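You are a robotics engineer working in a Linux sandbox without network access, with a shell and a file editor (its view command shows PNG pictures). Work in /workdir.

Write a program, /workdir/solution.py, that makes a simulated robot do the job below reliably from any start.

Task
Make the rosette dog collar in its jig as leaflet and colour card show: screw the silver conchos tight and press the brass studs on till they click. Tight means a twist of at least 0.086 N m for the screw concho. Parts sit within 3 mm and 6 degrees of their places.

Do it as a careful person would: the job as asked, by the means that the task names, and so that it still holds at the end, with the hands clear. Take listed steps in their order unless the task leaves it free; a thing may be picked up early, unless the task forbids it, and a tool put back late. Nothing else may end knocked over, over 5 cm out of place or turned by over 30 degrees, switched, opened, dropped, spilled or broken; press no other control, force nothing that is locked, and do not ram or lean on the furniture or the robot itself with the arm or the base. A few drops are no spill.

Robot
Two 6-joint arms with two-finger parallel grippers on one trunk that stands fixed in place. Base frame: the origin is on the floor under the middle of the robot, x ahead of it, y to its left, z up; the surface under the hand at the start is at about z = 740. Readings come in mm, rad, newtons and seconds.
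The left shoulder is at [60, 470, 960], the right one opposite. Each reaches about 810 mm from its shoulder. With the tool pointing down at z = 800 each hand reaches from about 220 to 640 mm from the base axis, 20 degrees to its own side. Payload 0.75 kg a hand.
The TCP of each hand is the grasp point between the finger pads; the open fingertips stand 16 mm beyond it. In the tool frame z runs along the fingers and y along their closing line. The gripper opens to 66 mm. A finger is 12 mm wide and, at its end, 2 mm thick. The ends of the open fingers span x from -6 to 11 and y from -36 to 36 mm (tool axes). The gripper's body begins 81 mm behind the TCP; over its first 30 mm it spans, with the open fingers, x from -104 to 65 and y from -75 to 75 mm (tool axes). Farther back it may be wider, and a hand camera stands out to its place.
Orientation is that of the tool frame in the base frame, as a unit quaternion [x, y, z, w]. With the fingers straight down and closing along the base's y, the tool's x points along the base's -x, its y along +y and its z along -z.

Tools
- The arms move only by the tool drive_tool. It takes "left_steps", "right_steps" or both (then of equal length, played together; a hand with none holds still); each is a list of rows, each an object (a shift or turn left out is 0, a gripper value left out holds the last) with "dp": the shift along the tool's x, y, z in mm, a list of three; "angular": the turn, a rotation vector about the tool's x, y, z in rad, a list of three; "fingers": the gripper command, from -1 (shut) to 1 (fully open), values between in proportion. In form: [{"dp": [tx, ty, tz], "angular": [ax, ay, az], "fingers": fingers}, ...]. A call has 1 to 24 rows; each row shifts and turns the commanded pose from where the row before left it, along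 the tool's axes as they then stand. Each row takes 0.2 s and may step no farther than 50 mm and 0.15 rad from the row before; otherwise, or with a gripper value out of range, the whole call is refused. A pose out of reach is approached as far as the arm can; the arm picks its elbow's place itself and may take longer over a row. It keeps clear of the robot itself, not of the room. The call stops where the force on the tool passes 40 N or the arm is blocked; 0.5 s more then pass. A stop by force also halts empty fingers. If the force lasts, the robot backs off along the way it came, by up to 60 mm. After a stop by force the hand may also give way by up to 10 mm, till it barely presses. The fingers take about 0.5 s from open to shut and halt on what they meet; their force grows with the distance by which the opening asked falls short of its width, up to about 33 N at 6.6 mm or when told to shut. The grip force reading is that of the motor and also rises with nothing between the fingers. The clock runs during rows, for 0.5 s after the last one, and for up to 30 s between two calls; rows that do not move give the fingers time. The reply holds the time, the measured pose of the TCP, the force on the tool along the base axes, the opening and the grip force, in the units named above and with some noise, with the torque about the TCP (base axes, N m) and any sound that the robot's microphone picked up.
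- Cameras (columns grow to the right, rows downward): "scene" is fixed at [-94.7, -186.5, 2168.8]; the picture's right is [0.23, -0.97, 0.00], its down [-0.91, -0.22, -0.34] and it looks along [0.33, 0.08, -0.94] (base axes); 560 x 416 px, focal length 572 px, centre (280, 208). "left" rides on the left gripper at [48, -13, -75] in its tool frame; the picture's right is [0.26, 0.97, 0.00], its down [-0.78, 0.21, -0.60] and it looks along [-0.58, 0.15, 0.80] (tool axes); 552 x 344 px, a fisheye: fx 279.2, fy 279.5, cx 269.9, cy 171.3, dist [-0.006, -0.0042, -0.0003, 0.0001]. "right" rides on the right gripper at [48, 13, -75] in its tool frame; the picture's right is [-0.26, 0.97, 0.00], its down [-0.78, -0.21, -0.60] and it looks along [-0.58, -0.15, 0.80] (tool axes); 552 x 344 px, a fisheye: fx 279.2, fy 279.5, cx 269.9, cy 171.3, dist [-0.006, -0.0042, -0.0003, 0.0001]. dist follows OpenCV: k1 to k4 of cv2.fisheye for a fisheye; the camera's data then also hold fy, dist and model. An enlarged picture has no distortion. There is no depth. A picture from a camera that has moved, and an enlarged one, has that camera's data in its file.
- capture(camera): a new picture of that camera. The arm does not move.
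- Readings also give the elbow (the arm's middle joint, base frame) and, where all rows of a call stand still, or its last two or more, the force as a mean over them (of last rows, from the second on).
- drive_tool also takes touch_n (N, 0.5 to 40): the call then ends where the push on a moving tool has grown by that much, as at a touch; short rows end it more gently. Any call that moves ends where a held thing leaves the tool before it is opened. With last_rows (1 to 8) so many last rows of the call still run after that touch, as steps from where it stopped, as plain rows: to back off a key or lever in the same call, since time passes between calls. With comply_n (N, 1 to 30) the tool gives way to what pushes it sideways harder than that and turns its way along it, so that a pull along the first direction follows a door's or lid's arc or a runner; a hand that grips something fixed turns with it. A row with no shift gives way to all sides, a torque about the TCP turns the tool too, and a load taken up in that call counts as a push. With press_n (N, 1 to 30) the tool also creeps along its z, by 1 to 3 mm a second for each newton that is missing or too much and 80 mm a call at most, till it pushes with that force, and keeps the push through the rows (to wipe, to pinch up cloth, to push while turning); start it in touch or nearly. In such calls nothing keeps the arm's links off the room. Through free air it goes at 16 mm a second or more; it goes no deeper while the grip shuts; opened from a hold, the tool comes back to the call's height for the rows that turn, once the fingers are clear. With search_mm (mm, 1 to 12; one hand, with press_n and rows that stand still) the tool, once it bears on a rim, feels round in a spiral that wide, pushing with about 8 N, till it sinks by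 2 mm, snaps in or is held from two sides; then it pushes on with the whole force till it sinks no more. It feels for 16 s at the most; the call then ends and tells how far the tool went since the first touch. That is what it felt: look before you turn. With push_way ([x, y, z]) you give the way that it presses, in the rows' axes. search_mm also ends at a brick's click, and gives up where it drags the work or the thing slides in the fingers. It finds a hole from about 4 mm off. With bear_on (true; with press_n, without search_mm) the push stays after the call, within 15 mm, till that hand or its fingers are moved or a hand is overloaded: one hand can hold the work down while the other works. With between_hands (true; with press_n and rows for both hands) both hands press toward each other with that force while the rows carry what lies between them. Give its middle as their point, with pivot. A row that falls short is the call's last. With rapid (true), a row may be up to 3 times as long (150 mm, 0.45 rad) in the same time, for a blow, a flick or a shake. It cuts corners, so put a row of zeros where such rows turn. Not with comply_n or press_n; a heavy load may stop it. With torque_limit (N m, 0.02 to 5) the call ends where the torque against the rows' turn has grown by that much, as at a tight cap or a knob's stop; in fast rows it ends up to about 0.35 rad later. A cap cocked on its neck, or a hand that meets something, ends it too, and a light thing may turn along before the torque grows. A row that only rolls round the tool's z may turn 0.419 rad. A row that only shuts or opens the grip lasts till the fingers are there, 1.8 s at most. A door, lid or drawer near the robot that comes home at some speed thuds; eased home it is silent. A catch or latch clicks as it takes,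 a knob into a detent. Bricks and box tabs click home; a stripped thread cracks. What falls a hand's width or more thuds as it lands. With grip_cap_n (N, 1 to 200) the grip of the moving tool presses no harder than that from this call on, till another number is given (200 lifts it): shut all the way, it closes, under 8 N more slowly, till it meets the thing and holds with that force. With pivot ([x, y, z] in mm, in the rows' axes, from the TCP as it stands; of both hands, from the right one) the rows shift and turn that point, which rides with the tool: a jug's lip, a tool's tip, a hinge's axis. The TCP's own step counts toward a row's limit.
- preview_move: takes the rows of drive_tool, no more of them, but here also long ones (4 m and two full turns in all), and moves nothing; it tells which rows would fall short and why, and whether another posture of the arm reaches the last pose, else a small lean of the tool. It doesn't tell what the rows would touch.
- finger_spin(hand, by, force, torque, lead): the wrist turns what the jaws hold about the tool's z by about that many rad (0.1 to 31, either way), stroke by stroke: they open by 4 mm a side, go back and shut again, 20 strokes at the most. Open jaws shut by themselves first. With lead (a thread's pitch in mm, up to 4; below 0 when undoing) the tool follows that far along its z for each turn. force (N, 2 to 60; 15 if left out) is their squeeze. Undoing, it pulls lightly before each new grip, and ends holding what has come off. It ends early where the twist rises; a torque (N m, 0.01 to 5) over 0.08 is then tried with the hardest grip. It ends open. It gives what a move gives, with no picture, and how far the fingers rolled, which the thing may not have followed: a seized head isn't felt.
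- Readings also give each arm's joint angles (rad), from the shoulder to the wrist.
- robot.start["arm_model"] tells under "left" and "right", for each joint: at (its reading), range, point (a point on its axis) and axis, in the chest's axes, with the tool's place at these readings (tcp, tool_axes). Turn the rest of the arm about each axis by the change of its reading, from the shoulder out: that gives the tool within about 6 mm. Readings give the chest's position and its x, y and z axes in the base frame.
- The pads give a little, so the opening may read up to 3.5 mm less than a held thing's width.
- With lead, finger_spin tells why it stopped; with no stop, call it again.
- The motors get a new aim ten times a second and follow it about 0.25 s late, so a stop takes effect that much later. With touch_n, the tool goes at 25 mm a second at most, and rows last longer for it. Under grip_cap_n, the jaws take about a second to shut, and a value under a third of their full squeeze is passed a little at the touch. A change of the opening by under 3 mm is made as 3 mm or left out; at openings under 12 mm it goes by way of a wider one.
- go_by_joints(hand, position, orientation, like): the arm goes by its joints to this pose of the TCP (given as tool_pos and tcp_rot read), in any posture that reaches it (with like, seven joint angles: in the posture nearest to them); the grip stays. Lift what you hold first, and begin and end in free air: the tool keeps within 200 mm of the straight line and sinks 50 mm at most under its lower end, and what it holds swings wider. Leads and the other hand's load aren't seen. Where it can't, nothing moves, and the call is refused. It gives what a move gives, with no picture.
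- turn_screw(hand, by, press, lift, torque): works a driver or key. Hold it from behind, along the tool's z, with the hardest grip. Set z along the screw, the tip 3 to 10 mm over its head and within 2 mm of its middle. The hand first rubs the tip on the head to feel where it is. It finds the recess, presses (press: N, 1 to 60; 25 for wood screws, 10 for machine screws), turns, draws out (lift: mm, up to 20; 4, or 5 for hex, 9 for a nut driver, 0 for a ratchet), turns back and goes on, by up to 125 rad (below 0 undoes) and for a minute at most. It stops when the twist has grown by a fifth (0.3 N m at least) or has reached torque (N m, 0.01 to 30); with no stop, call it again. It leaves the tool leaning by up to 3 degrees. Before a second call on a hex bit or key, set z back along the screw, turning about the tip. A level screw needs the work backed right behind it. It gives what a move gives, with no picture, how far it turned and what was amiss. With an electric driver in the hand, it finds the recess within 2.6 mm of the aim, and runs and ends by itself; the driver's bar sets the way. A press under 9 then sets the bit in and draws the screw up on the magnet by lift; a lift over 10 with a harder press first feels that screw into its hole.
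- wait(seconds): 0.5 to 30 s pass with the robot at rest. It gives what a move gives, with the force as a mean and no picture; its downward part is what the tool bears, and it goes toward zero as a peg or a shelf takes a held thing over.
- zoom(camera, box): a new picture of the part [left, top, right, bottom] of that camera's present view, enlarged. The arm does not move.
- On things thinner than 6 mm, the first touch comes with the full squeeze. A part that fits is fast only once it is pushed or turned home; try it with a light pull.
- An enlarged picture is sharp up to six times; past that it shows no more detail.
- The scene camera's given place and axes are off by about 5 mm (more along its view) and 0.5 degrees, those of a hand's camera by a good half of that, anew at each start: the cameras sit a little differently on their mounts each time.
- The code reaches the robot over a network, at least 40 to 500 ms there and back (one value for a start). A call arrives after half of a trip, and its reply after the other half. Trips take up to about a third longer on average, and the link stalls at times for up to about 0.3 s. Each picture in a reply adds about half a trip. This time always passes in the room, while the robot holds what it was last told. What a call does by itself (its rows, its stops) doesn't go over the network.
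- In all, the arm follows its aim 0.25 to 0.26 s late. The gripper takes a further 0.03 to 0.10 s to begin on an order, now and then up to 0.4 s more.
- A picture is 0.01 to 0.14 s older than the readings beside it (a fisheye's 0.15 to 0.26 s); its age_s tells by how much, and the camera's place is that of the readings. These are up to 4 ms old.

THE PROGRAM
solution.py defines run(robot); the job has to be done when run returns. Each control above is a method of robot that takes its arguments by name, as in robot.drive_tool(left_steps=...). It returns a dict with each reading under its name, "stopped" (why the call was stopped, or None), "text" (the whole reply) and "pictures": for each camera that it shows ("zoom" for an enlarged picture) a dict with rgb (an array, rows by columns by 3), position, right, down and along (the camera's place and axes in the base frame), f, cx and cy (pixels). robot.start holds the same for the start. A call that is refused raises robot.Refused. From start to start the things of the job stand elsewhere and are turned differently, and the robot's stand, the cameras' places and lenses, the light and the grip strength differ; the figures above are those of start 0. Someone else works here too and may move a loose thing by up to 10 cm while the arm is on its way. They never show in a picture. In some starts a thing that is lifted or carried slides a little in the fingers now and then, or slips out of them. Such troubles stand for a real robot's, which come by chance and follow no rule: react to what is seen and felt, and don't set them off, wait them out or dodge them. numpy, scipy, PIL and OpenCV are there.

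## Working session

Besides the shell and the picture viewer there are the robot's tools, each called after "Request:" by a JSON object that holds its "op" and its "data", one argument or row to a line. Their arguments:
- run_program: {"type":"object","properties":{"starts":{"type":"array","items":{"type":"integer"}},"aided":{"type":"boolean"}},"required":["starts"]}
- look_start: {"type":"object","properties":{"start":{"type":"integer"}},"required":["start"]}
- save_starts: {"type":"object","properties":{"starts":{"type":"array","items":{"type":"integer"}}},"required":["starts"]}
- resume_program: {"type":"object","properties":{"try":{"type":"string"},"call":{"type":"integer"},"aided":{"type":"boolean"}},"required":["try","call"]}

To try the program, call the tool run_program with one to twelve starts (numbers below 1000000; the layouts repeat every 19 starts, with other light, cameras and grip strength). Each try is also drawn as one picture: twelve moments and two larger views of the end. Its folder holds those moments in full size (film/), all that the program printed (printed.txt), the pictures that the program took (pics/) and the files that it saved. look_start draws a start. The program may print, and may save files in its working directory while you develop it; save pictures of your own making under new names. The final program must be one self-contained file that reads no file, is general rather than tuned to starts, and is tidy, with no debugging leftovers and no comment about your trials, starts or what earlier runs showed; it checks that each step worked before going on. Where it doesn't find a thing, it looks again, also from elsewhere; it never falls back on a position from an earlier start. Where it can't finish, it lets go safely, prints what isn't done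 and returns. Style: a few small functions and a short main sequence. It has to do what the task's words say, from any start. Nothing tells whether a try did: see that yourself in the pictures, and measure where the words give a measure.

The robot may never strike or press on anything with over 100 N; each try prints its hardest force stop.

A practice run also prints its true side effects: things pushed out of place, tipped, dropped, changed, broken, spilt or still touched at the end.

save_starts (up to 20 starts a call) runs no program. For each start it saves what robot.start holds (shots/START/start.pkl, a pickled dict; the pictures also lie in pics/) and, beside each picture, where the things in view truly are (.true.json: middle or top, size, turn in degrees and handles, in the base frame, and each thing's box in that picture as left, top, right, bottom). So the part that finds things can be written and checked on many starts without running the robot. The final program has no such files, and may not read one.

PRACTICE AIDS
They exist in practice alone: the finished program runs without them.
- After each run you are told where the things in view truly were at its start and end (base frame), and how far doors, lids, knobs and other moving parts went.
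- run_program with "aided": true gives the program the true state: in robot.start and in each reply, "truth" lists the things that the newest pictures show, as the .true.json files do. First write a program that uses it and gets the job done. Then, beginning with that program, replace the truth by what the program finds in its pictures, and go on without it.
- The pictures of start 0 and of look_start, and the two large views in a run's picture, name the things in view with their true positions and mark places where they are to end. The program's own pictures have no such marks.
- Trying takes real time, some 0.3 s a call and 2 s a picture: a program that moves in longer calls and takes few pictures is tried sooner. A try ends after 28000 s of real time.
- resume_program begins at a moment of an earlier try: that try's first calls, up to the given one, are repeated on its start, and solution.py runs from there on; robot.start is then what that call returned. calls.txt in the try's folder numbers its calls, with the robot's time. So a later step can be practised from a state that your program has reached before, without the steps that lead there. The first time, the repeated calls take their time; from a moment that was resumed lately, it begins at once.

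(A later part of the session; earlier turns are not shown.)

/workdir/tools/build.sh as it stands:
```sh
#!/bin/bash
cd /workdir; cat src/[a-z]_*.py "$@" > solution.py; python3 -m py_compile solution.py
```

Request:
{"op": "run_program", "data": {
  "starts": [100,95,94,108]
}}

```text
start 100: the program ran to its end; ended at 921 s after 480 calls; force stops 0; side effects: none; picture: runs/059_start100/film.png
truly, at the start (base frame, mm): face strap middle [507.0, -24.0, 756.0], turned -87.0 degrees; large leather rosette middle [502.0, 263.0, 760.0], turned -92.0 degrees; large leather rosette middle [500.0, 205.0, 760.0], turned -92.0 degrees; large leather rosette middle [504.0, 321.0, 760.0], turned -92.0 degrees; small leather rosette middle [440.0, 207.0, 760.0], turned -92.0 degrees; small leather rosette middle [444.0, 323.0, 760.0], turned -92.0 degrees; small leather rosette middle [442.0, 265.0, 760.0], turned -92.0 degrees; screw concho middle [639.0, -459.0, 745.0], turned -166.0 degrees; screw concho middle [481.0, -275.0, 745.0], turned 48.0 degrees; screw concho middle [586.0, -403.0, 745.0], turned 23.0 degrees; brass stud middle [396.0, 384.0, 746.0], turned 122.0 degrees; brass stud middle [386.0, 165.0, 746.0], turned -60.0 degrees; brass stud middle [405.0, 51.0, 746.0], turned 5.0 degrees; brass stud middle [392.0, -58.0, 746.0], turned -111.0 degrees; brass stud middle [366.0, -107.0, 746.0], turned -123.0 degrees; brass stud middle [493.0, -208.0, 746.0], turned -87.0 degrees
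truly, at the end (base frame, mm): face strap middle [586.0, -30.0, 758.0], turned -90.0 degrees; large leather rosette middle [502.0, 263.0, 760.0], turned -92.0 degrees; large leather rosette middle [500.0, 205.0, 760.0], turned -92.0 degrees; large leather rosette middle [504.0, 321.0, 760.0], turned -92.0 degrees; small leather rosette middle [440.0, 207.0, 760.0], turned -92.0 degrees; small leather rosette middle [444.0, 323.0, 760.0], turned -92.0 degrees; small leather rosette middle [442.0, 265.0, 760.0], turned -92.0 degrees; screw concho middle [639.0, -459.0, 745.0], turned -166.0 degrees; screw concho middle [481.0, -275.0, 745.0], turned 48.0 degrees; screw concho middle [586.0, -403.0, 745.0], turned 23.0 degrees; brass stud middle [587.0, 13.0, 766.0], turned -32.0 degrees; brass stud middle [587.0, -182.0, 766.0], turned -78.0 degrees; brass stud middle [587.0, 95.0, 766.0], turned -20.0 degrees; brass stud middle [587.0, 122.0, 766.0], turned -82.0 degrees; brass stud middle [587.0, -155.0, 766.0], turned 130.0 degrees; brass stud middle [587.0, -72.0, 766.0], turned -124.0 degrees
#248 stud on post 4: the stud sat crooked on post 4
#378 stud on post 8: the stud sat crooked on post 8
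#420 stud on post 9: the stud part is not where it was
#480 t 921 cpu 90

start 95: the program ran to its end; ended at 1067 s after 506 calls; force stops 0; side effects: none; picture: runs/059_start95/film.png
truly, at the start (base frame, mm): face strap middle [429.0, -84.0, 756.0], turned -83.0 degrees; large leather rosette middle [447.0, 282.0, 760.0], turned -101.0 degrees; large leather rosette middle [436.0, 225.0, 760.0], turned -101.0 degrees; large leather rosette middle [458.0, 339.0, 760.0], turned -101.0 degrees; small leather rosette middle [377.0, 237.0, 760.0], turned -101.0 degrees; small leather rosette middle [399.0, 350.0, 760.0], turned -101.0 degrees; small leather rosette middle [388.0, 293.0, 760.0], turned -101.0 degrees; screw concho middle [481.0, -343.0, 745.0], turned 40.0 degrees; screw concho middle [416.0, -291.0, 745.0], turned 136.0 degrees; screw concho middle [365.0, -263.0, 745.0], turned -39.0 degrees; brass stud middle [386.0, 126.0, 746.0], turned -35.0 degrees; brass stud middle [319.0, 48.0, 746.0], turned 32.0 degrees; brass stud middle [347.0, -219.0, 746.0], turned -170.0 degrees; brass stud middle [494.0, -410.0, 746.0], turned -100.0 degrees; brass stud middle [372.0, -59.0, 746.0], turned -155.0 degrees; brass stud middle [355.0, -416.0, 746.0], turned 139.0 degrees
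truly, at the end (base frame, mm): face strap middle [537.0, -31.0, 758.0], turned -90.0 degrees; large leather rosette middle [447.0, 282.0, 760.0], turned -101.0 degrees; large leather rosette middle [436.0, 225.0, 760.0], turned -101.0 degrees; large leather rosette middle [458.0, 339.0, 760.0], turned -101.0 degrees; small leather rosette middle [377.0, 237.0, 760.0], turned -101.0 degrees; small leather rosette middle [399.0, 350.0, 760.0], turned -101.0 degrees; small leather rosette middle [388.0, 293.0, 760.0], turned -101.0 degrees; screw concho middle [481.0, -343.0, 745.0], turned 40.0 degrees; screw concho middle [416.0, -291.0, 745.0], turned 136.0 degrees; screw concho middle [365.0, -263.0, 745.0], turned -39.0 degrees; brass stud middle [537.0, 122.0, 766.0], turned 13.0 degrees; brass stud middle [537.0, 13.0, 766.0], turned 101.0 degrees; brass stud middle [537.0, -72.0, 766.0], turned -108.0 degrees; brass stud middle [537.0, -182.0, 766.0], turned -108.0 degrees; brass stud middle [537.0, 95.0, 766.0], turned -138.0 degrees; brass stud middle [537.0, -155.0, 766.0], turned -31.0 degrees
#281 stud on post 6: the stud sat crooked on post 6
#375 stud on post 8: the stud sat crooked on post 8
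#467 stud on post 9: the stud sat crooked on post 9
#506 t 1067 cpu 89

start 94: the program ran to its end; ended at 2467 s after 955 calls; force stops 0; side effects: none; picture: runs/059_start94/film.png
truly, at the start (base frame, mm): face strap middle [404.0, 11.0, 756.0], turned -90.0 degrees; large leather rosette middle [364.0, 305.0, 760.0], turned -86.0 degrees; large leather rosette middle [369.0, 247.0, 760.0], turned -86.0 degrees; large leather rosette middle [360.0, 362.0, 760.0], turned -86.0 degrees; small leather rosette middle [309.0, 242.0, 760.0], turned -86.0 degrees; small leather rosette middle [300.0, 358.0, 760.0], turned -86.0 degrees; small leather rosette middle [305.0, 300.0, 760.0], turned -86.0 degrees; screw concho middle [381.0, -236.0, 745.0], turned -52.0 degrees; screw concho middle [336.0, -245.0, 745.0], turned -141.0 degrees; screw concho middle [493.0, -286.0, 745.0], turned -99.0 degrees; brass stud middle [288.0, 89.0, 746.0], turned -147.0 degrees; brass stud middle [346.0, -177.0, 746.0], turned -144.0 degrees; brass stud middle [360.0, 24.0, 746.0], turned -78.0 degrees; brass stud middle [306.0, -57.0, 746.0], turned -13.0 degrees; brass stud middle [320.0, 115.0, 746.0], turned -179.0 degrees; brass stud middle [296.0, -101.0, 746.0], turned 22.0 degrees
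truly, at the end (base frame, mm): face strap middle [487.0, 20.0, 758.0], turned -90.0 degrees; large leather rosette middle [364.0, 305.0, 760.0], turned -86.0 degrees; large leather rosette middle [369.0, 247.0, 760.0], turned -86.0 degrees; large leather rosette middle [360.0, 362.0, 760.0], turned -86.0 degrees; small leather rosette middle [309.0, 242.0, 760.0], turned -86.0 degrees; small leather rosette middle [300.0, 358.0, 760.0], turned -86.0 degrees; small leather rosette middle [305.0, 300.0, 760.0], turned -86.0 degrees; screw concho middle [381.0, -236.0, 745.0], turned -52.0 degrees; screw concho middle [336.0, -245.0, 745.0], turned -141.0 degrees; screw concho middle [493.0, -286.0, 745.0], turned -99.0 degrees; brass stud middle [487.0, 172.0, 766.0], turned -108.0 degrees; brass stud middle [487.0, -22.0, 766.0], turned 165.0 degrees; brass stud middle [487.0, 63.0, 766.0], turned -176.0 degrees; brass stud middle [488.0, 3.0, 766.0], turned -173.0 degrees; brass stud middle [487.0, 145.0, 766.0], turned -153.0 degrees; brass stud middle [487.0, -105.0, 766.0], turned 128.0 degrees
#125 stud on post 1: the leather does not show at post 1
#152 stud on post 1: the stud sat crooked on post 1
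#268 stud on post 2: the stud sat crooked on post 2
#392 stud on post 4: the stud sat crooked on post 4
#489 stud on post 6: the stud part does not show on post 6
#605 stud on post 8: the stud sat crooked on post 8
#716 stud on post 9: no loose stud part is to be seen
#772 stud on post 9: no loose stud part is to be seen
#832 stud on post 9: no loose stud part is to be seen
#889 stud on post 9: no loose stud part is to be seen
#946 stud on post 9: the stud part is not where it was
#948 stud on post 9: the stud part is not where it was
#951 stud on post 9: the stud part is not where it was
#953 stud on post 9: the stud part is not where it was
#955 t 2467 cpu 175

start 108: the program ran to its end; ended at 1394 s after 635 calls; force stops 0; side effects: none; picture: runs/059_start108/film.png
truly, at the start (base frame, mm): face strap middle [394.0, 108.0, 756.0], turned -85.0 degrees; large leather rosette middle [382.0, 413.0, 760.0], turned -82.0 degrees; large leather rosette middle [390.0, 355.0, 760.0], turned -82.0 degrees; large leather rosette middle [374.0, 470.0, 760.0], turned -82.0 degrees; small leather rosette middle [330.0, 347.0, 760.0], turned -82.0 degrees; small leather rosette middle [314.0, 462.0, 760.0], turned -82.0 degrees; small leather rosette middle [322.0, 405.0, 760.0], turned -82.0 degrees; screw concho middle [287.0, 18.0, 745.0], turned 73.0 degrees; screw concho middle [546.0, -229.0, 745.0], turned -146.0 degrees; screw concho middle [419.0, -274.0, 745.0], turned 112.0 degrees; brass stud middle [338.0, 73.0, 746.0], turned 42.0 degrees; brass stud middle [411.0, -103.0, 746.0], turned -168.0 degrees; brass stud middle [363.0, -137.0, 746.0], turned -141.0 degrees; brass stud middle [332.0, 168.0, 746.0], turned -54.0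 degrees; brass stud middle [329.0, 281.0, 746.0], turned -69.0 degrees; brass stud middle [305.0, -160.0, 746.0], turned 122.0 degrees
truly, at the end (base frame, mm): face strap middle [487.0, 70.0, 758.0], turned -90.0 degrees; large leather rosette middle [382.0, 413.0, 760.0], turned -82.0 degrees; large leather rosette middle [390.0, 355.0, 760.0], turned -82.0 degrees; large leather rosette middle [374.0, 470.0, 760.0], turned -82.0 degrees; small leather rosette middle [330.0, 347.0, 760.0], turned -82.0 degrees; small leather rosette middle [314.0, 462.0, 760.0], turned -82.0 degrees; small leather rosette middle [322.0, 405.0, 760.0], turned -82.0 degrees; screw concho middle [287.0, 18.0, 745.0], turned 73.0 degrees; screw concho middle [546.0, -229.0, 745.0], turned -146.0 degrees; screw concho middle [419.0, -274.0, 745.0], turned 112.0 degrees; brass stud middle [487.0, 113.0, 766.0], turned -62.0 degrees; brass stud middle [487.0, -82.0, 766.0], turned -145.0 degrees; brass stud middle [487.0, 28.0, 766.0], turned 96.0 degrees; brass stud middle [487.0, 195.0, 766.0], turned -57.0 degrees; brass stud middle [487.0, 222.0, 766.0], turned -95.0 degrees; brass stud middle [487.0, -55.0, 766.0], turned 66.0 degrees
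#198 stud on post 2: the stud sat crooked on post 2
#252 stud on post 4: the stud part has moved
#257 stud on post 4: the stud part is not where it was
#340 stud on post 6: the stud part does not show on post 6
#404 stud on post 6: the stud sat crooked on post 6
#546 stud on post 9: no loose stud part is to be seen
#572 stud on post 9: the stud part is not in the fingers
#590 stud on post 9: the stud part is not in the fingers
#635 t 1394 cpu 119
```

```bash
cd /workdir && awk 'length>120{print FILENAME":"FNR": "length}' src/*.py; cp -r src bak/src_060; tools/build.sh dev/hook.py
```

```text
(no output)
```

Request:
{"op": "run_program", "data": {
  "starts": [112,113,114,115,116,117,118,119,120,121,122,123]
}}

```text
start 112: the program ran to its end; ended at 3118 s after 1421 calls; force stops 0; side effects: none; picture: runs/060_start112/film.png
truly, at the start (base frame, mm): face strap middle [360.0, -70.0, 756.0], turned -88.0 degrees; large leather rosette middle [345.0, 243.0, 760.0], turned -95.0 degrees; large leather rosette middle [340.0, 185.0, 760.0], turned -95.0 degrees; large leather rosette middle [349.0, 301.0, 760.0], turned -95.0 degrees; small leather rosette middle [280.0, 190.0, 760.0], turned -95.0 degrees; small leather rosette middle [290.0, 306.0, 760.0], turned -95.0 degrees; small leather rosette middle [285.0, 248.0, 760.0], turned -95.0 degrees; screw concho middle [245.0, -384.0, 745.0], turned 23.0 degrees; screw concho middle [235.0, -323.0, 745.0], turned -82.0 degrees; screw concho middle [287.0, -97.0, 745.0], turned 25.0 degrees; brass stud middle [258.0, 5.0, 746.0], turned 83.0 degrees; brass stud middle [290.0, 93.0, 746.0], turned 145.0 degrees; brass stud middle [265.0, -30.0, 746.0], turned -51.0 degrees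; brass stud middle [299.0, -305.0, 746.0], turned 140.0 degrees; brass stud middle [354.0, -486.0, 746.0], turned 101.0 degrees; brass stud middle [293.0, -197.0, 746.0], turned 53.0 degrees
truly, at the end (base frame, mm): face strap middle [437.0, -80.0, 758.0], turned -90.0 degrees; large leather rosette middle [438.0, -164.0, 762.0], turned -121.0 degrees; small leather rosette middle [437.0, -165.0, 767.0], turned -119.0 degrees; screw concho middle [438.0, -164.0, 774.0], turned -42.0 degrees; brass stud middle [437.0, 46.0, 766.0], turned 123.0 degrees; brass stud middle [438.0, -37.0, 766.0], turned 129.0 degrees; brass stud middle [438.0, -122.0, 766.0], turned 174.0 degrees; brass stud middle [438.0, -231.0, 766.0], turned 165.0 degrees; brass stud middle [438.0, -204.0, 766.0], turned 60.0 degrees; door lever middle [664.0, 562.0, 1021.0], turned to -0.0 degrees (shut 0.0, open 40.0); colour card middle [524.0, -511.0, 808.0], turned -91.0 degrees; door middle [664.0, 850.0, 999.0], turned to 0.0 degrees (shut 0.0, open 100.0); letter h slug middle [402.0, -730.0, 751.0], turned -90.0 degrees; letter n slug middle [332.0, -730.0, 751.0], turned -90.0 degrees; letter i slug middle [402.0, -785.0, 751.0], turned -90.0 degrees; letter t slug middle [332.0, -785.0, 751.0], turned -90.0 degrees
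truly, parts that move: door turns from 0 (shut) to 100 (open) degrees: 0 at the start, 0 to 0 on the way, 0 at the end; light switch rocker turns from -7 (shut) to 7 (open) degrees: 7 at the start, 7 to 7 on the way, 7 at the end; door lever turns from 0 (shut) to 40 (open) degrees: -0 at the start, -0 to -0 on the way, -0 at the end
#1421 The collar is done.
#1421 t 3118 cpu 422

start 113: the program ran to its end; ended at 3217 s after 1351 calls; force stops 0; side effects: none; picture: runs/060_start113/film.png
truly, at the start (base frame, mm): face strap middle [404.0, 11.0, 756.0], turned -90.0 degrees; large leather rosette middle [364.0, 305.0, 760.0], turned -86.0 degrees; large leather rosette middle [369.0, 247.0, 760.0], turned -86.0 degrees; large leather rosette middle [360.0, 362.0, 760.0], turned -86.0 degrees; small leather rosette middle [309.0, 242.0, 760.0], turned -86.0 degrees; small leather rosette middle [300.0, 358.0, 760.0], turned -86.0 degrees; small leather rosette middle [305.0, 300.0, 760.0], turned -86.0 degrees; screw concho middle [381.0, -236.0, 745.0], turned -52.0 degrees; screw concho middle [336.0, -245.0, 745.0], turned -141.0 degrees; screw concho middle [493.0, -286.0, 745.0], turned -99.0 degrees; brass stud middle [288.0, 89.0, 746.0], turned -147.0 degrees; brass stud middle [346.0, -177.0, 746.0], turned -144.0 degrees; brass stud middle [360.0, 24.0, 746.0], turned -78.0 degrees; brass stud middle [306.0, -57.0, 746.0], turned -13.0 degrees; brass stud middle [320.0, 115.0, 746.0], turned -179.0 degrees; brass stud middle [296.0, -101.0, 746.0], turned 22.0 degrees
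truly, at the end (base frame, mm): face strap middle [488.0, 19.0, 758.0], turned -90.0 degrees; large leather rosette middle [487.0, 105.0, 762.0], turned -122.0 degrees; large leather rosette middle [487.0, 19.0, 762.0], turned -148.0 degrees; large leather rosette middle [487.0, -65.0, 762.0], turned 152.0 degrees; small leather rosette middle [487.0, 105.0, 767.0], turned -123.0 degrees; small leather rosette middle [487.0, 19.0, 767.0], turned 179.0 degrees; small leather rosette middle [487.0, -65.0, 767.0], turned 152.0 degrees; screw concho middle [487.0, -65.0, 774.0], turned -121.0 degrees; screw concho middle [487.0, 20.0, 774.0], turned -90.0 degrees; screw concho middle [487.0, 105.0, 774.0], turned -57.0 degrees; brass stud middle [487.0, 145.0, 766.0], turned -104.0 degrees; brass stud middle [487.0, -105.0, 766.0], turned -171.0 degrees; brass stud middle [487.0, 172.0, 766.0], turned -54.0 degrees; brass stud middle [487.0, -132.0, 766.0], turned -47.0 degrees; brass stud middle [487.0, 62.0, 766.0], turned -140.0 degrees; brass stud middle [487.0, -23.0, 766.0], turned -37.0 degrees
#1351 The collar is done.
#1351 t 3217 cpu 418

start 114: the program ran to its end; ended at 3239 s after 1538 calls; force stops 0; side effects: none; picture: runs/060_start114/film.png
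truly, at the start (base frame, mm): face strap middle [429.0, -84.0, 756.0], turned -83.0 degrees; large leather rosette middle [447.0, 282.0, 760.0], turned -101.0 degrees; large leather rosette middle [436.0, 225.0, 760.0], turned -101.0 degrees; large leather rosette middle [458.0, 339.0, 760.0], turned -101.0 degrees; small leather rosette middle [377.0, 237.0, 760.0], turned -101.0 degrees; small leather rosette middle [399.0, 350.0, 760.0], turned -101.0 degrees; small leather rosette middle [388.0, 293.0, 760.0], turned -101.0 degrees; screw concho middle [481.0, -343.0, 745.0], turned 40.0 degrees; screw concho middle [416.0, -291.0, 745.0], turned 136.0 degrees; screw concho middle [365.0, -263.0, 745.0], turned -39.0 degrees; brass stud middle [386.0, 126.0, 746.0], turned -35.0 degrees; brass stud middle [319.0, 48.0, 746.0], turned 32.0 degrees; brass stud middle [347.0, -219.0, 746.0], turned -170.0 degrees; brass stud middle [494.0, -410.0, 746.0], turned -100.0 degrees; brass stud middle [372.0, -59.0, 746.0], turned -155.0 degrees; brass stud middle [355.0, -416.0, 746.0], turned 139.0 degrees
truly, at the end (base frame, mm): face strap middle [537.0, -31.0, 758.0], turned -90.0 degrees; large leather rosette middle [538.0, 54.0, 762.0], turned -149.0 degrees; large leather rosette middle [537.0, -31.0, 762.0], turned -57.0 degrees; large leather rosette middle [537.0, -115.0, 762.0], turned -149.0 degrees; small leather rosette middle [538.0, 55.0, 767.0], turned -59.0 degrees; small leather rosette middle [538.0, -31.0, 767.0], turned 151.0 degrees; small leather rosette middle [537.0, -115.0, 767.0], turned -122.0 degrees; screw concho middle [537.0, 55.0, 774.0], turned -34.0 degrees; screw concho middle [537.0, -30.0, 774.0], turned 37.0 degrees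; screw concho middle [537.0, -115.0, 774.0], turned -12.0 degrees; brass stud middle [537.0, 95.0, 766.0], turned 19.0 degrees; brass stud middle [537.0, 122.0, 766.0], turned 93.0 degrees; brass stud middle [537.0, -73.0, 766.0], turned 138.0 degrees; brass stud middle [537.0, -155.0, 766.0], turned -51.0 degrees; brass stud middle [537.0, 12.0, 766.0], turned -126.0 degrees; brass stud middle [538.0, -182.0, 766.0], turned 125.0 degrees
#82 face strap: stopped in row 4 (right hand): the held thing left the tool; the commanded pose is now the measured one
#129 face strap: the strap is not to be seen
#1538 The collar is done.
#1538 t 3239 cpu 432

start 115: the program ran to its end; ended at 2955 s after 1431 calls; force stops 0; side effects: none; picture: runs/060_start115/film.png
truly, at the start (base frame, mm): face strap middle [342.0, 32.0, 756.0], turned -88.0 degrees; large leather rosette middle [342.0, 311.0, 760.0], turned -103.0 degrees; large leather rosette middle [329.0, 255.0, 760.0], turned -103.0 degrees; large leather rosette middle [356.0, 368.0, 760.0], turned -103.0 degrees; small leather rosette middle [271.0, 269.0, 760.0], turned -103.0 degrees; small leather rosette middle [297.0, 382.0, 760.0], turned -103.0 degrees; small leather rosette middle [284.0, 325.0, 760.0], turned -103.0 degrees; screw concho middle [317.0, -243.0, 745.0], turned 10.0 degrees; screw concho middle [411.0, -391.0, 745.0], turned -170.0 degrees; screw concho middle [280.0, -201.0, 745.0], turned 30.0 degrees; brass stud middle [468.0, 367.0, 746.0], turned -83.0 degrees; brass stud middle [391.0, -46.0, 746.0], turned -108.0 degrees; brass stud middle [261.0, -14.0, 746.0], turned 43.0 degrees; brass stud middle [359.0, -166.0, 746.0], turned -148.0 degrees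; brass stud middle [240.0, 151.0, 746.0], turned -132.0 degrees; brass stud middle [284.0, 151.0, 746.0], turned -114.0 degrees
truly, at the end (base frame, mm): face strap middle [438.0, 21.0, 758.0], turned -90.0 degrees; large leather rosette middle [438.0, 106.0, 762.0], turned -152.0 degrees; large leather rosette middle [438.0, 20.0, 762.0], turned -148.0 degrees; large leather rosette middle [438.0, -65.0, 762.0], turned 150.0 degrees; small leather rosette middle [438.0, 106.0, 767.0], turned -62.0 degrees; small leather rosette middle [437.0, 20.0, 767.0], turned -178.0 degrees; small leather rosette middle [438.0, -65.0, 767.0], turned 150.0 degrees; screw concho middle [437.0, 105.0, 774.0], turned 71.0 degrees; screw concho middle [437.0, 20.0, 774.0], turned -123.0 degrees; screw concho middle [437.0, -65.0, 774.0], turned 59.0 degrees; brass stud middle [437.0, -132.0, 766.0], turned -52.0 degrees; brass stud middle [437.0, 145.0, 766.0], turned -66.0 degrees; brass stud middle [437.0, 172.0, 766.0], turned 80.0 degrees; brass stud middle [437.0, -105.0, 766.0], turned -135.0 degrees; brass stud middle [437.0, 63.0, 766.0], turned -90.0 degrees; brass stud middle [437.0, -22.0, 766.0], turned -57.0 degrees
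truly, parts that move: door lever turns from 0 (shut) to 40 (open) degrees: -0 at the start, -0 to -0 on the way, -0 at the end; light switch rocker turns from -7 (shut) to 7 (open) degrees: 7 at the start, 7 to 7 on the way, 7 at the end
#1431 The collar is done.
#1431 t 2955 cpu 421

start 116: the program ran to its end; ended at 3913 s after 1560 calls; force stops 0; side effects: none; picture: runs/060_start116/film.png
truly, at the start (base frame, mm): face strap middle [507.0, 35.0, 756.0], turned -87.0 degrees; large leather rosette middle [489.0, 305.0, 760.0], turned -92.0 degrees; large leather rosette middle [488.0, 247.0, 760.0], turned -92.0 degrees; large leather rosette middle [491.0, 363.0, 760.0], turned -92.0 degrees; small leather rosette middle [428.0, 249.0, 760.0], turned -92.0 degrees; small leather rosette middle [431.0, 365.0, 760.0], turned -92.0 degrees; small leather rosette middle [429.0, 307.0, 760.0], turned -92.0 degrees; screw concho middle [412.0, -36.0, 745.0], turned -126.0 degrees; screw concho middle [428.0, -282.0, 745.0], turned 111.0 degrees; screw concho middle [596.0, -427.0, 745.0], turned 110.0 degrees; brass stud middle [430.0, 45.0, 746.0], turned 66.0 degrees; brass stud middle [610.0, 303.0, 746.0], turned -113.0 degrees; brass stud middle [451.0, 177.0, 746.0], turned 142.0 degrees; brass stud middle [529.0, -201.0, 746.0], turned 125.0 degrees; brass stud middle [606.0, -277.0, 746.0], turned 8.0 degrees; brass stud middle [494.0, -177.0, 746.0], turned 156.0 degrees
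truly, at the end (base frame, mm): face strap middle [586.0, 21.0, 758.0], turned -90.0 degrees; large leather rosette middle [586.0, 105.0, 762.0], turned -151.0 degrees; large leather rosette middle [587.0, 20.0, 762.0], turned 179.0 degrees; large leather rosette middle [587.0, -65.0, 762.0], turned -149.0 degrees; small leather rosette middle [586.0, 105.0, 767.0], turned -58.0 degrees; small leather rosette middle [587.0, 20.0, 767.0], turned 178.0 degrees; small leather rosette middle [587.0, -65.0, 767.0], turned -178.0 degrees; screw concho middle [587.0, 105.0, 774.0], turned -160.0 degrees; screw concho middle [587.0, 20.0, 774.0], turned 140.0 degrees; screw concho middle [587.0, -65.0, 774.0], turned 132.0 degrees; brass stud middle [587.0, 145.0, 766.0], turned 97.0 degrees; brass stud middle [587.0, 172.0, 766.0], turned -119.0 degrees; brass stud middle [587.0, 62.0, 766.0], turned 93.0 degrees; brass stud middle [587.0, -105.0, 766.0], turned 107.0 degrees; brass stud middle [587.0, -23.0, 766.0], turned 1.0 degrees; brass stud middle [587.0, -132.0, 766.0], turned 128.0 degrees
#333 small orange rosette: the orange part has moved
#338 small orange rosette: the orange part is not where it was
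#390 small orange rosette: no loose orange part is to be seen
#408 small orange rosette: the orange part is out of reach
#1560 The collar is done.
#1560 t 3912 cpu 449

start 117: the program ran to its end; ended at 3281 s after 1462 calls; force stops 0; side effects: none; picture: runs/060_start117/film.png
truly, at the start (base frame, mm): face strap middle [439.0, -32.0, 756.0], turned -89.0 degrees; large leather rosette middle [443.0, 243.0, 760.0], turned -114.0 degrees; large leather rosette middle [419.0, 190.0, 760.0], turned -114.0 degrees; large leather rosette middle [466.0, 297.0, 760.0], turned -114.0 degrees; small leather rosette middle [364.0, 215.0, 760.0], turned -114.0 degrees; small leather rosette middle [411.0, 321.0, 760.0], turned -114.0 degrees; small leather rosette middle [388.0, 268.0, 760.0], turned -114.0 degrees; screw concho middle [343.0, -168.0, 745.0], turned 134.0 degrees; screw concho middle [383.0, -110.0, 745.0], turned 17.0 degrees; screw concho middle [422.0, -335.0, 745.0], turned -161.0 degrees; brass stud middle [386.0, -47.0, 746.0], turned 87.0 degrees; brass stud middle [396.0, -222.0, 746.0], turned 108.0 degrees; brass stud middle [552.0, 246.0, 746.0], turned -37.0 degrees; brass stud middle [470.0, -318.0, 746.0], turned 118.0 degrees; brass stud middle [430.0, -282.0, 746.0], turned 13.0 degrees; brass stud middle [371.0, -332.0, 746.0], turned -75.0 degrees
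truly, at the end (base frame, mm): face strap middle [537.0, -30.0, 758.0], turned -90.0 degrees; large leather rosette middle [537.0, 55.0, 762.0], turned -177.0 degrees; large leather rosette middle [537.0, -29.0, 762.0], turned -61.0 degrees; large leather rosette middle [537.0, -114.0, 762.0], turned 179.0 degrees; small leather rosette middle [537.0, 55.0, 767.0], turned -61.0 degrees; small leather rosette middle [537.0, -30.0, 767.0], turned 149.0 degrees; small leather rosette middle [537.0, -115.0, 767.0], turned -121.0 degrees; screw concho middle [537.0, -115.0, 774.0], turned 45.0 degrees; screw concho middle [537.0, 55.0, 774.0], turned -5.0 degrees; screw concho middle [537.0, -30.0, 774.0], turned -101.0 degrees; brass stud middle [537.0, 95.0, 766.0], turned 100.0 degrees; brass stud middle [537.0, -155.0, 766.0], turned 81.0 degrees; brass stud middle [537.0, 122.0, 766.0], turned -59.0 degrees; brass stud middle [537.0, 13.0, 766.0], turned 71.0 degrees; brass stud middle [537.0, -72.0, 766.0], turned 74.0 degrees; brass stud middle [537.0, -182.0, 766.0], turned -99.0 degrees
truly, parts that move: door lever turns from 0 (shut) to 40 (open) degrees: -0 at the start, -0 to -0 on the way, -0 at the end
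#1462 The collar is done.
#1462 t 3280 cpu 419

start 118: the program ran to its end; ended at 3302 s after 1444 calls; force stops 0; side effects: none; picture: runs/060_start118/film.png
truly, at the start (base frame, mm): face strap middle [352.0, 57.0, 756.0], turned -96.0 degrees; large leather rosette middle [340.0, 410.0, 760.0], turned -80.0 degrees; large leather rosette middle [351.0, 352.0, 760.0], turned -80.0 degrees; large leather rosette middle [330.0, 467.0, 760.0], turned -80.0 degrees; small leather rosette middle [292.0, 342.0, 760.0], turned -80.0 degrees; small leather rosette middle [271.0, 456.0, 760.0], turned -80.0 degrees; small leather rosette middle [281.0, 399.0, 760.0], turned -80.0 degrees; screw concho middle [258.0, 29.0, 745.0], turned -152.0 degrees; screw concho middle [300.0, -222.0, 745.0], turned 14.0 degrees; screw concho middle [362.0, -307.0, 745.0], turned -158.0 degrees; brass stud middle [228.0, 91.0, 746.0], turned -57.0 degrees; brass stud middle [288.0, 264.0, 746.0], turned 21.0 degrees; brass stud middle [268.0, -115.0, 746.0], turned -39.0 degrees; brass stud middle [232.0, 136.0, 746.0], turned -96.0 degrees; brass stud middle [362.0, -172.0, 746.0], turned 168.0 degrees; rosette board middle [311.0, 404.0, 752.0], turned -80.0 degrees
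truly, at the end (base frame, mm): face strap middle [438.0, 70.0, 758.0], turned -90.0 degrees; large leather rosette middle [438.0, 155.0, 762.0], turned -120.0 degrees; large leather rosette middle [437.0, 70.0, 762.0], turned -121.0 degrees; large leather rosette middle [437.0, -15.0, 762.0], turned -178.0 degrees; small leather rosette middle [438.0, 155.0, 767.0], turned -121.0 degrees; small leather rosette middle [437.0, 70.0, 767.0], turned -178.0 degrees; small leather rosette middle [437.0, -15.0, 767.0], turned -179.0 degrees; screw concho middle [437.0, 155.0, 774.0], turned -3.0 degrees; screw concho middle [437.0, 70.0, 774.0], turned 75.0 degrees; screw concho middle [437.0, -15.0, 774.0], turned -124.0 degrees; brass stud middle [437.0, 222.0, 766.0], turned -20.0 degrees; brass stud middle [437.0, 112.0, 766.0], turned -19.0 degrees; brass stud middle [437.0, 27.0, 766.0], turned -35.0 degrees; brass stud middle [437.0, -82.0, 766.0], turned 37.0 degrees; brass stud middle [437.0, 195.0, 766.0], turned -52.0 degrees; brass stud middle [437.0, -55.0, 766.0], turned -168.0 degrees
#1444 The collar is done.
#1444 t 3302 cpu 424

start 119: the program ran to its end; ended at 2713 s after 1225 calls; force stops 0; side effects: none; picture: runs/060_start119/film.png
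truly, at the start (base frame, mm): face strap middle [507.0, -24.0, 756.0], turned -87.0 degrees; large leather rosette middle [502.0, 263.0, 760.0], turned -92.0 degrees; large leather rosette middle [500.0, 205.0, 760.0], turned -92.0 degrees; large leather rosette middle [504.0, 321.0, 760.0], turned -92.0 degrees; small leather rosette middle [440.0, 207.0, 760.0], turned -92.0 degrees; small leather rosette middle [444.0, 323.0, 760.0], turned -92.0 degrees; small leather rosette middle [442.0, 265.0, 760.0], turned -92.0 degrees; screw concho middle [639.0, -459.0, 745.0], turned -166.0 degrees; screw concho middle [481.0, -275.0, 745.0], turned 48.0 degrees; screw concho middle [586.0, -403.0, 745.0], turned 23.0 degrees; brass stud middle [396.0, 384.0, 746.0], turned 122.0 degrees; brass stud middle [386.0, 165.0, 746.0], turned -60.0 degrees; brass stud middle [405.0, 51.0, 746.0], turned 5.0 degrees; brass stud middle [392.0, -58.0, 746.0], turned -111.0 degrees; brass stud middle [366.0, -107.0, 746.0], turned -123.0 degrees; brass stud middle [493.0, -208.0, 746.0], turned -87.0 degrees
truly, at the end (base frame, mm): face strap middle [589.0, -30.0, 760.0], turned -91.0 degrees; large leather rosette middle [590.0, 55.0, 764.0], turned -150.0 degrees; large leather rosette middle [589.0, -30.0, 764.0], turned -178.0 degrees; large leather rosette middle [588.0, -115.0, 764.0], turned -112.0 degrees; small leather rosette middle [590.0, 55.0, 768.0], turned -150.0 degrees; small leather rosette middle [589.0, -30.0, 768.0], turned 151.0 degrees; small leather rosette middle [587.0, -116.0, 768.0], turned -99.0 degrees; screw concho middle [588.0, -30.0, 776.0], turned 132.0 degrees; screw concho middle [589.0, 55.0, 776.0], turned 15.0 degrees; screw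 concho middle [586.0, -403.0, 745.0], turned 23.0 degrees; brass stud middle [396.0, 384.0, 746.0], turned 122.0 degrees; brass stud middle [386.0, 165.0, 746.0], turned -60.0 degrees; brass stud middle [405.0, 51.0, 746.0], turned 5.0 degrees; brass stud middle [392.0, -58.0, 746.0], turned -111.0 degrees; brass stud middle [366.0, -107.0, 746.0], turned -123.0 degrees; brass stud middle [493.0, -208.0, 746.0], turned -87.0 degrees
#203 large purple rosette: the purple part is not where it was
#1097 concho on post 7: the concho part is not where it was
#1130 concho on post 7: no loose concho part is to be seen
#1164 concho on post 7: no loose concho part is to be seen
#1170 concho on post 7: the concho part is not where it was
#1179 concho on post 7: the concho part is not where it was
#1183 concho on post 7: the concho part is not where it was
#1215 concho on post 7: no loose concho part is to be seen
#1223 concho on post 7: the concho part is not where it was
#1225 Not done: concho on post 7, stud on post 1, stud on post 2, stud on post 4, stud on post 6, stud on post 8, stud on post 9, check of the collar in its jig
#1225 t 2713 cpu 344

start 120: the program ran to its end; ended at 3215 s after 1415 calls; force stops 0; side effects: none; picture: runs/060_start120/film.png
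truly, at the start (base frame, mm): face strap middle [403.0, -75.0, 756.0], turned -90.0 degrees; large leather rosette middle [403.0, 222.0, 760.0], turned -94.0 degrees; large leather rosette middle [399.0, 164.0, 760.0], turned -94.0 degrees; large leather rosette middle [408.0, 280.0, 760.0], turned -94.0 degrees; small leather rosette middle [339.0, 169.0, 760.0], turned -94.0 degrees; small leather rosette middle [348.0, 284.0, 760.0], turned -94.0 degrees; small leather rosette middle [344.0, 227.0, 760.0], turned -94.0 degrees; screw concho middle [378.0, -343.0, 745.0], turned 56.0 degrees; screw concho middle [386.0, -474.0, 745.0], turned 95.0 degrees; screw concho middle [417.0, -389.0, 745.0], turned -11.0 degrees; brass stud middle [342.0, -97.0, 746.0], turned -42.0 degrees; brass stud middle [357.0, 4.0, 746.0], turned 22.0 degrees; brass stud middle [369.0, -300.0, 746.0], turned 167.0 degrees; brass stud middle [298.0, -263.0, 746.0], turned -12.0 degrees; brass stud middle [284.0, -181.0, 746.0], turned 34.0 degrees; brass stud middle [349.0, -206.0, 746.0], turned -74.0 degrees
truly, at the end (base frame, mm): face strap middle [486.0, -81.0, 758.0], turned -90.0 degrees; large leather rosette middle [487.0, 5.0, 762.0], turned -152.0 degrees; large leather rosette middle [486.0, -81.0, 762.0], turned -179.0 degrees; large leather rosette middle [487.0, -166.0, 762.0], turned -121.0 degrees; small leather rosette middle [486.0, 5.0, 767.0], turned -31.0 degrees; small leather rosette middle [486.0, -81.0, 767.0], turned 150.0 degrees; small leather rosette middle [486.0, -165.0, 767.0], turned -121.0 degrees; screw concho middle [487.0, 5.0, 774.0], turned 114.0 degrees; screw concho middle [487.0, -80.0, 774.0], turned 147.0 degrees; screw concho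 middle [487.0, -165.0, 774.0], turned -19.0 degrees; brass stud middle [487.0, 45.0, 766.0], turned -29.0 degrees; brass stud middle [487.0, 72.0, 766.0], turned 44.0 degrees; brass stud middle [487.0, -205.0, 766.0], turned 149.0 degrees; brass stud middle [487.0, -232.0, 766.0], turned -45.0 degrees; brass stud middle [487.0, -123.0, 766.0], turned -5.0 degrees; brass stud middle [487.0, -38.0, 766.0], turned -106.0 degrees
#1415 The collar is done.
#1415 t 3215 cpu 427

start 121: the program ran to its end; ended at 3258 s after 1557 calls; force stops 0; side effects: none; picture: runs/060_start121/film.png
truly, at the start (base frame, mm): face strap middle [414.0, -47.0, 756.0], turned -86.0 degrees; large leather rosette middle [425.0, 280.0, 760.0], turned -85.0 degrees; large leather rosette middle [430.0, 223.0, 760.0], turned -85.0 degrees; large leather rosette middle [419.0, 338.0, 760.0], turned -85.0 degrees; small leather rosette middle [370.0, 217.0, 760.0], turned -85.0 degrees; small leather rosette middle [359.0, 332.0, 760.0], turned -85.0 degrees; small leather rosette middle [365.0, 275.0, 760.0], turned -85.0 degrees; screw concho middle [444.0, -322.0, 745.0], turned -50.0 degrees; screw concho middle [438.0, -248.0, 745.0], turned -106.0 degrees; screw concho middle [397.0, -359.0, 745.0], turned 135.0 degrees; brass stud middle [336.0, 70.0, 746.0], turned 152.0 degrees; brass stud middle [351.0, -72.0, 746.0], turned -61.0 degrees; brass stud middle [564.0, 294.0, 746.0], turned -83.0 degrees; brass stud middle [396.0, -252.0, 746.0], turned -108.0 degrees; brass stud middle [390.0, -296.0, 746.0], turned -103.0 degrees; brass stud middle [470.0, 62.0, 746.0], turned -65.0 degrees
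truly, at the end (base frame, mm): face strap middle [536.0, -30.0, 758.0], turned -90.0 degrees; large leather rosette middle [536.0, 55.0, 762.0], turned -150.0 degrees; large leather rosette middle [537.0, -30.0, 762.0], turned -31.0 degrees; large leather rosette middle [537.0, -115.0, 762.0], turned -120.0 degrees; small leather rosette middle [536.0, 55.0, 767.0], turned -29.0 degrees; small leather rosette middle [537.0, -30.0, 767.0], turned 148.0 degrees; small leather rosette middle [537.0, -115.0, 767.0], turned -120.0 degrees; screw concho middle [537.0, -30.0, 774.0], turned -3.0 degrees; screw concho middle [537.0, 55.0, 774.0], turned 174.0 degrees; screw concho middle [537.0, -115.0, 774.0], turned 168.0 degrees; brass stud middle [537.0, 95.0, 766.0], turned -151.0 degrees; brass stud middle [537.0, 12.0, 766.0], turned -48.0 degrees; brass stud middle [537.0, -182.0, 766.0], turned -164.0 degrees; brass stud middle [537.0, -155.0, 766.0], turned -134.0 degrees; brass stud middle [537.0, 122.0, 766.0], turned -59.0 degrees; door lever middle [764.0, 611.0, 1021.0], turned to -0.0 degrees (shut 0.0, open 40.0)
truly, parts that move: door lever turns from 0 (shut) to 40 (open) degrees: -0 at the start, -0 to -0 on the way, -0 at the end
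#1353 stud on post 4: the part does not find its post
#1557 The collar is done.
#1557 t 3258 cpu 432

start 122: the program ran to its end; ended at 3530 s after 1443 calls; force stops 0; side effects: none; picture: runs/060_start122/film.png
truly, at the start (base frame, mm): face strap middle [518.0, -7.0, 756.0], turned -89.0 degrees; large leather rosette middle [498.0, 324.0, 760.0], turned -86.0 degrees; large leather rosette middle [503.0, 266.0, 760.0], turned -86.0 degrees; large leather rosette middle [494.0, 382.0, 760.0], turned -86.0 degrees; small leather rosette middle [443.0, 262.0, 760.0], turned -86.0 degrees; small leather rosette middle [434.0, 377.0, 760.0], turned -86.0 degrees; small leather rosette middle [438.0, 319.0, 760.0], turned -86.0 degrees; screw concho middle [532.0, -299.0, 745.0], turned -35.0 degrees; screw concho middle [452.0, -113.0, 745.0], turned 28.0 degrees; screw concho middle [412.0, -196.0, 745.0], turned 39.0 degrees; brass stud middle [385.0, -58.0, 746.0], turned 134.0 degrees; brass stud middle [440.0, 92.0, 746.0], turned 132.0 degrees; brass stud middle [670.0, -139.0, 746.0], turned 78.0 degrees; brass stud middle [479.0, -274.0, 746.0], turned 138.0 degrees; brass stud middle [412.0, 137.0, 746.0], turned -52.0 degrees; brass stud middle [468.0, 55.0, 746.0], turned -8.0 degrees
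truly, at the end (base frame, mm): face strap middle [586.0, 21.0, 758.0], turned -90.0 degrees; large leather rosette middle [586.0, 105.0, 762.0], turned -148.0 degrees; large leather rosette middle [586.0, 21.0, 762.0], turned -60.0 degrees; large leather rosette middle [586.0, -65.0, 762.0], turned -119.0 degrees; small leather rosette middle [586.0, 105.0, 767.0], turned -149.0 degrees; small leather rosette middle [586.0, 20.0, 767.0], turned 179.0 degrees; small leather rosette middle [586.0, -65.0, 767.0], turned -118.0 degrees; screw concho middle [587.0, 105.0, 774.0], turned -4.0 degrees; screw concho middle [587.0, 20.0, 774.0], turned -1.0 degrees; screw concho middle [587.0, -65.0, 774.0], turned 90.0 degrees; brass stud middle [587.0, -22.0, 766.0], turned 83.0 degrees; brass stud middle [587.0, 145.0, 766.0], turned 130.0 degrees; brass stud middle [587.0, -132.0, 766.0], turned 102.0 degrees; brass stud middle [587.0, -105.0, 766.0], turned 101.0 degrees; brass stud middle [587.0, 63.0, 766.0], turned -97.0 degrees; brass stud middle [587.0, 172.0, 766.0], turned 12.0 degrees
#1219 stud on post 1: the stud part has moved
#1224 stud on post 1: the stud part is not where it was
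#1443 The collar is done.
#1443 t 3530 cpu 431

start 123: the program ran to its end; ended at 4121 s after 1812 calls; force stops 0; side effects: none; picture: runs/060_start123/film.png
truly, at the start (base frame, mm): face strap middle [501.0, 16.0, 756.0], turned -90.0 degrees; large leather rosette middle [492.0, 315.0, 760.0], turned -92.0 degrees; large leather rosette middle [490.0, 257.0, 760.0], turned -92.0 degrees; large leather rosette middle [494.0, 373.0, 760.0], turned -92.0 degrees; small leather rosette middle [430.0, 259.0, 760.0], turned -92.0 degrees; small leather rosette middle [435.0, 375.0, 760.0], turned -92.0 degrees; small leather rosette middle [432.0, 317.0, 760.0], turned -92.0 degrees; screw concho middle [441.0, -150.0, 745.0], turned -64.0 degrees; screw concho middle [596.0, -286.0, 745.0], turned 72.0 degrees; screw concho middle [461.0, -224.0, 745.0], turned -176.0 degrees; brass stud middle [440.0, -78.0, 746.0], turned 73.0 degrees; brass stud middle [390.0, -29.0, 746.0], turned 135.0 degrees; brass stud middle [389.0, -132.0, 746.0], turned -151.0 degrees; brass stud middle [450.0, 181.0, 746.0], turned 53.0 degrees; brass stud middle [525.0, -376.0, 746.0], turned 147.0 degrees; brass stud middle [546.0, 128.0, 746.0], turned -11.0 degrees
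truly, at the end (base frame, mm): face strap middle [587.0, 21.0, 758.0], turned -90.0 degrees; large leather rosette middle [587.0, 106.0, 762.0], turned -152.0 degrees; large leather rosette middle [588.0, 20.0, 762.0], turned 178.0 degrees; large leather rosette middle [588.0, -64.0, 762.0], turned -151.0 degrees; small leather rosette middle [587.0, 106.0, 767.0], turned -152.0 degrees; small leather rosette middle [587.0, 20.0, 767.0], turned 180.0 degrees; small leather rosette middle [588.0, -64.0, 767.0], turned -119.0 degrees; screw concho middle [587.0, 20.0, 774.0], turned -179.0 degrees; screw concho middle [587.0, -65.0, 774.0], turned 87.0 degrees; screw concho middle [587.0, 105.0, 774.0], turned -158.0 degrees; brass stud middle [587.0, -22.0, 766.0], turned 31.0 degrees; brass stud middle [587.0, 63.0, 766.0], turned 170.0 degrees; brass stud middle [640.0, -5.0, 747.0], turned 65.0 degrees; brass stud middle [587.0, 145.0, 766.0], turned 106.0 degrees; brass stud middle [587.0, -105.0, 766.0], turned -147.0 degrees; brass stud middle [587.0, 172.0, 766.0], turned -1.0 degrees
#1587 stud on post 6: the stud part does not show on post 6
#1703 stud on post 9: no hand reaches a stud part
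#1728 stud on post 9: the stud part has moved
#1741 stud on post 9: the stud part has moved
#1755 stud on post 9: the stud part has moved
#1768 stud on post 9: the stud part has moved
#1781 stud on post 9: the stud part has moved
#1794 stud on post 9: the stud part has moved
#1807 stud on post 9: the stud part has moved
#1812 Not done: stud on post 9, check of the collar in its jig
#1812 t 4121 cpu 456
```

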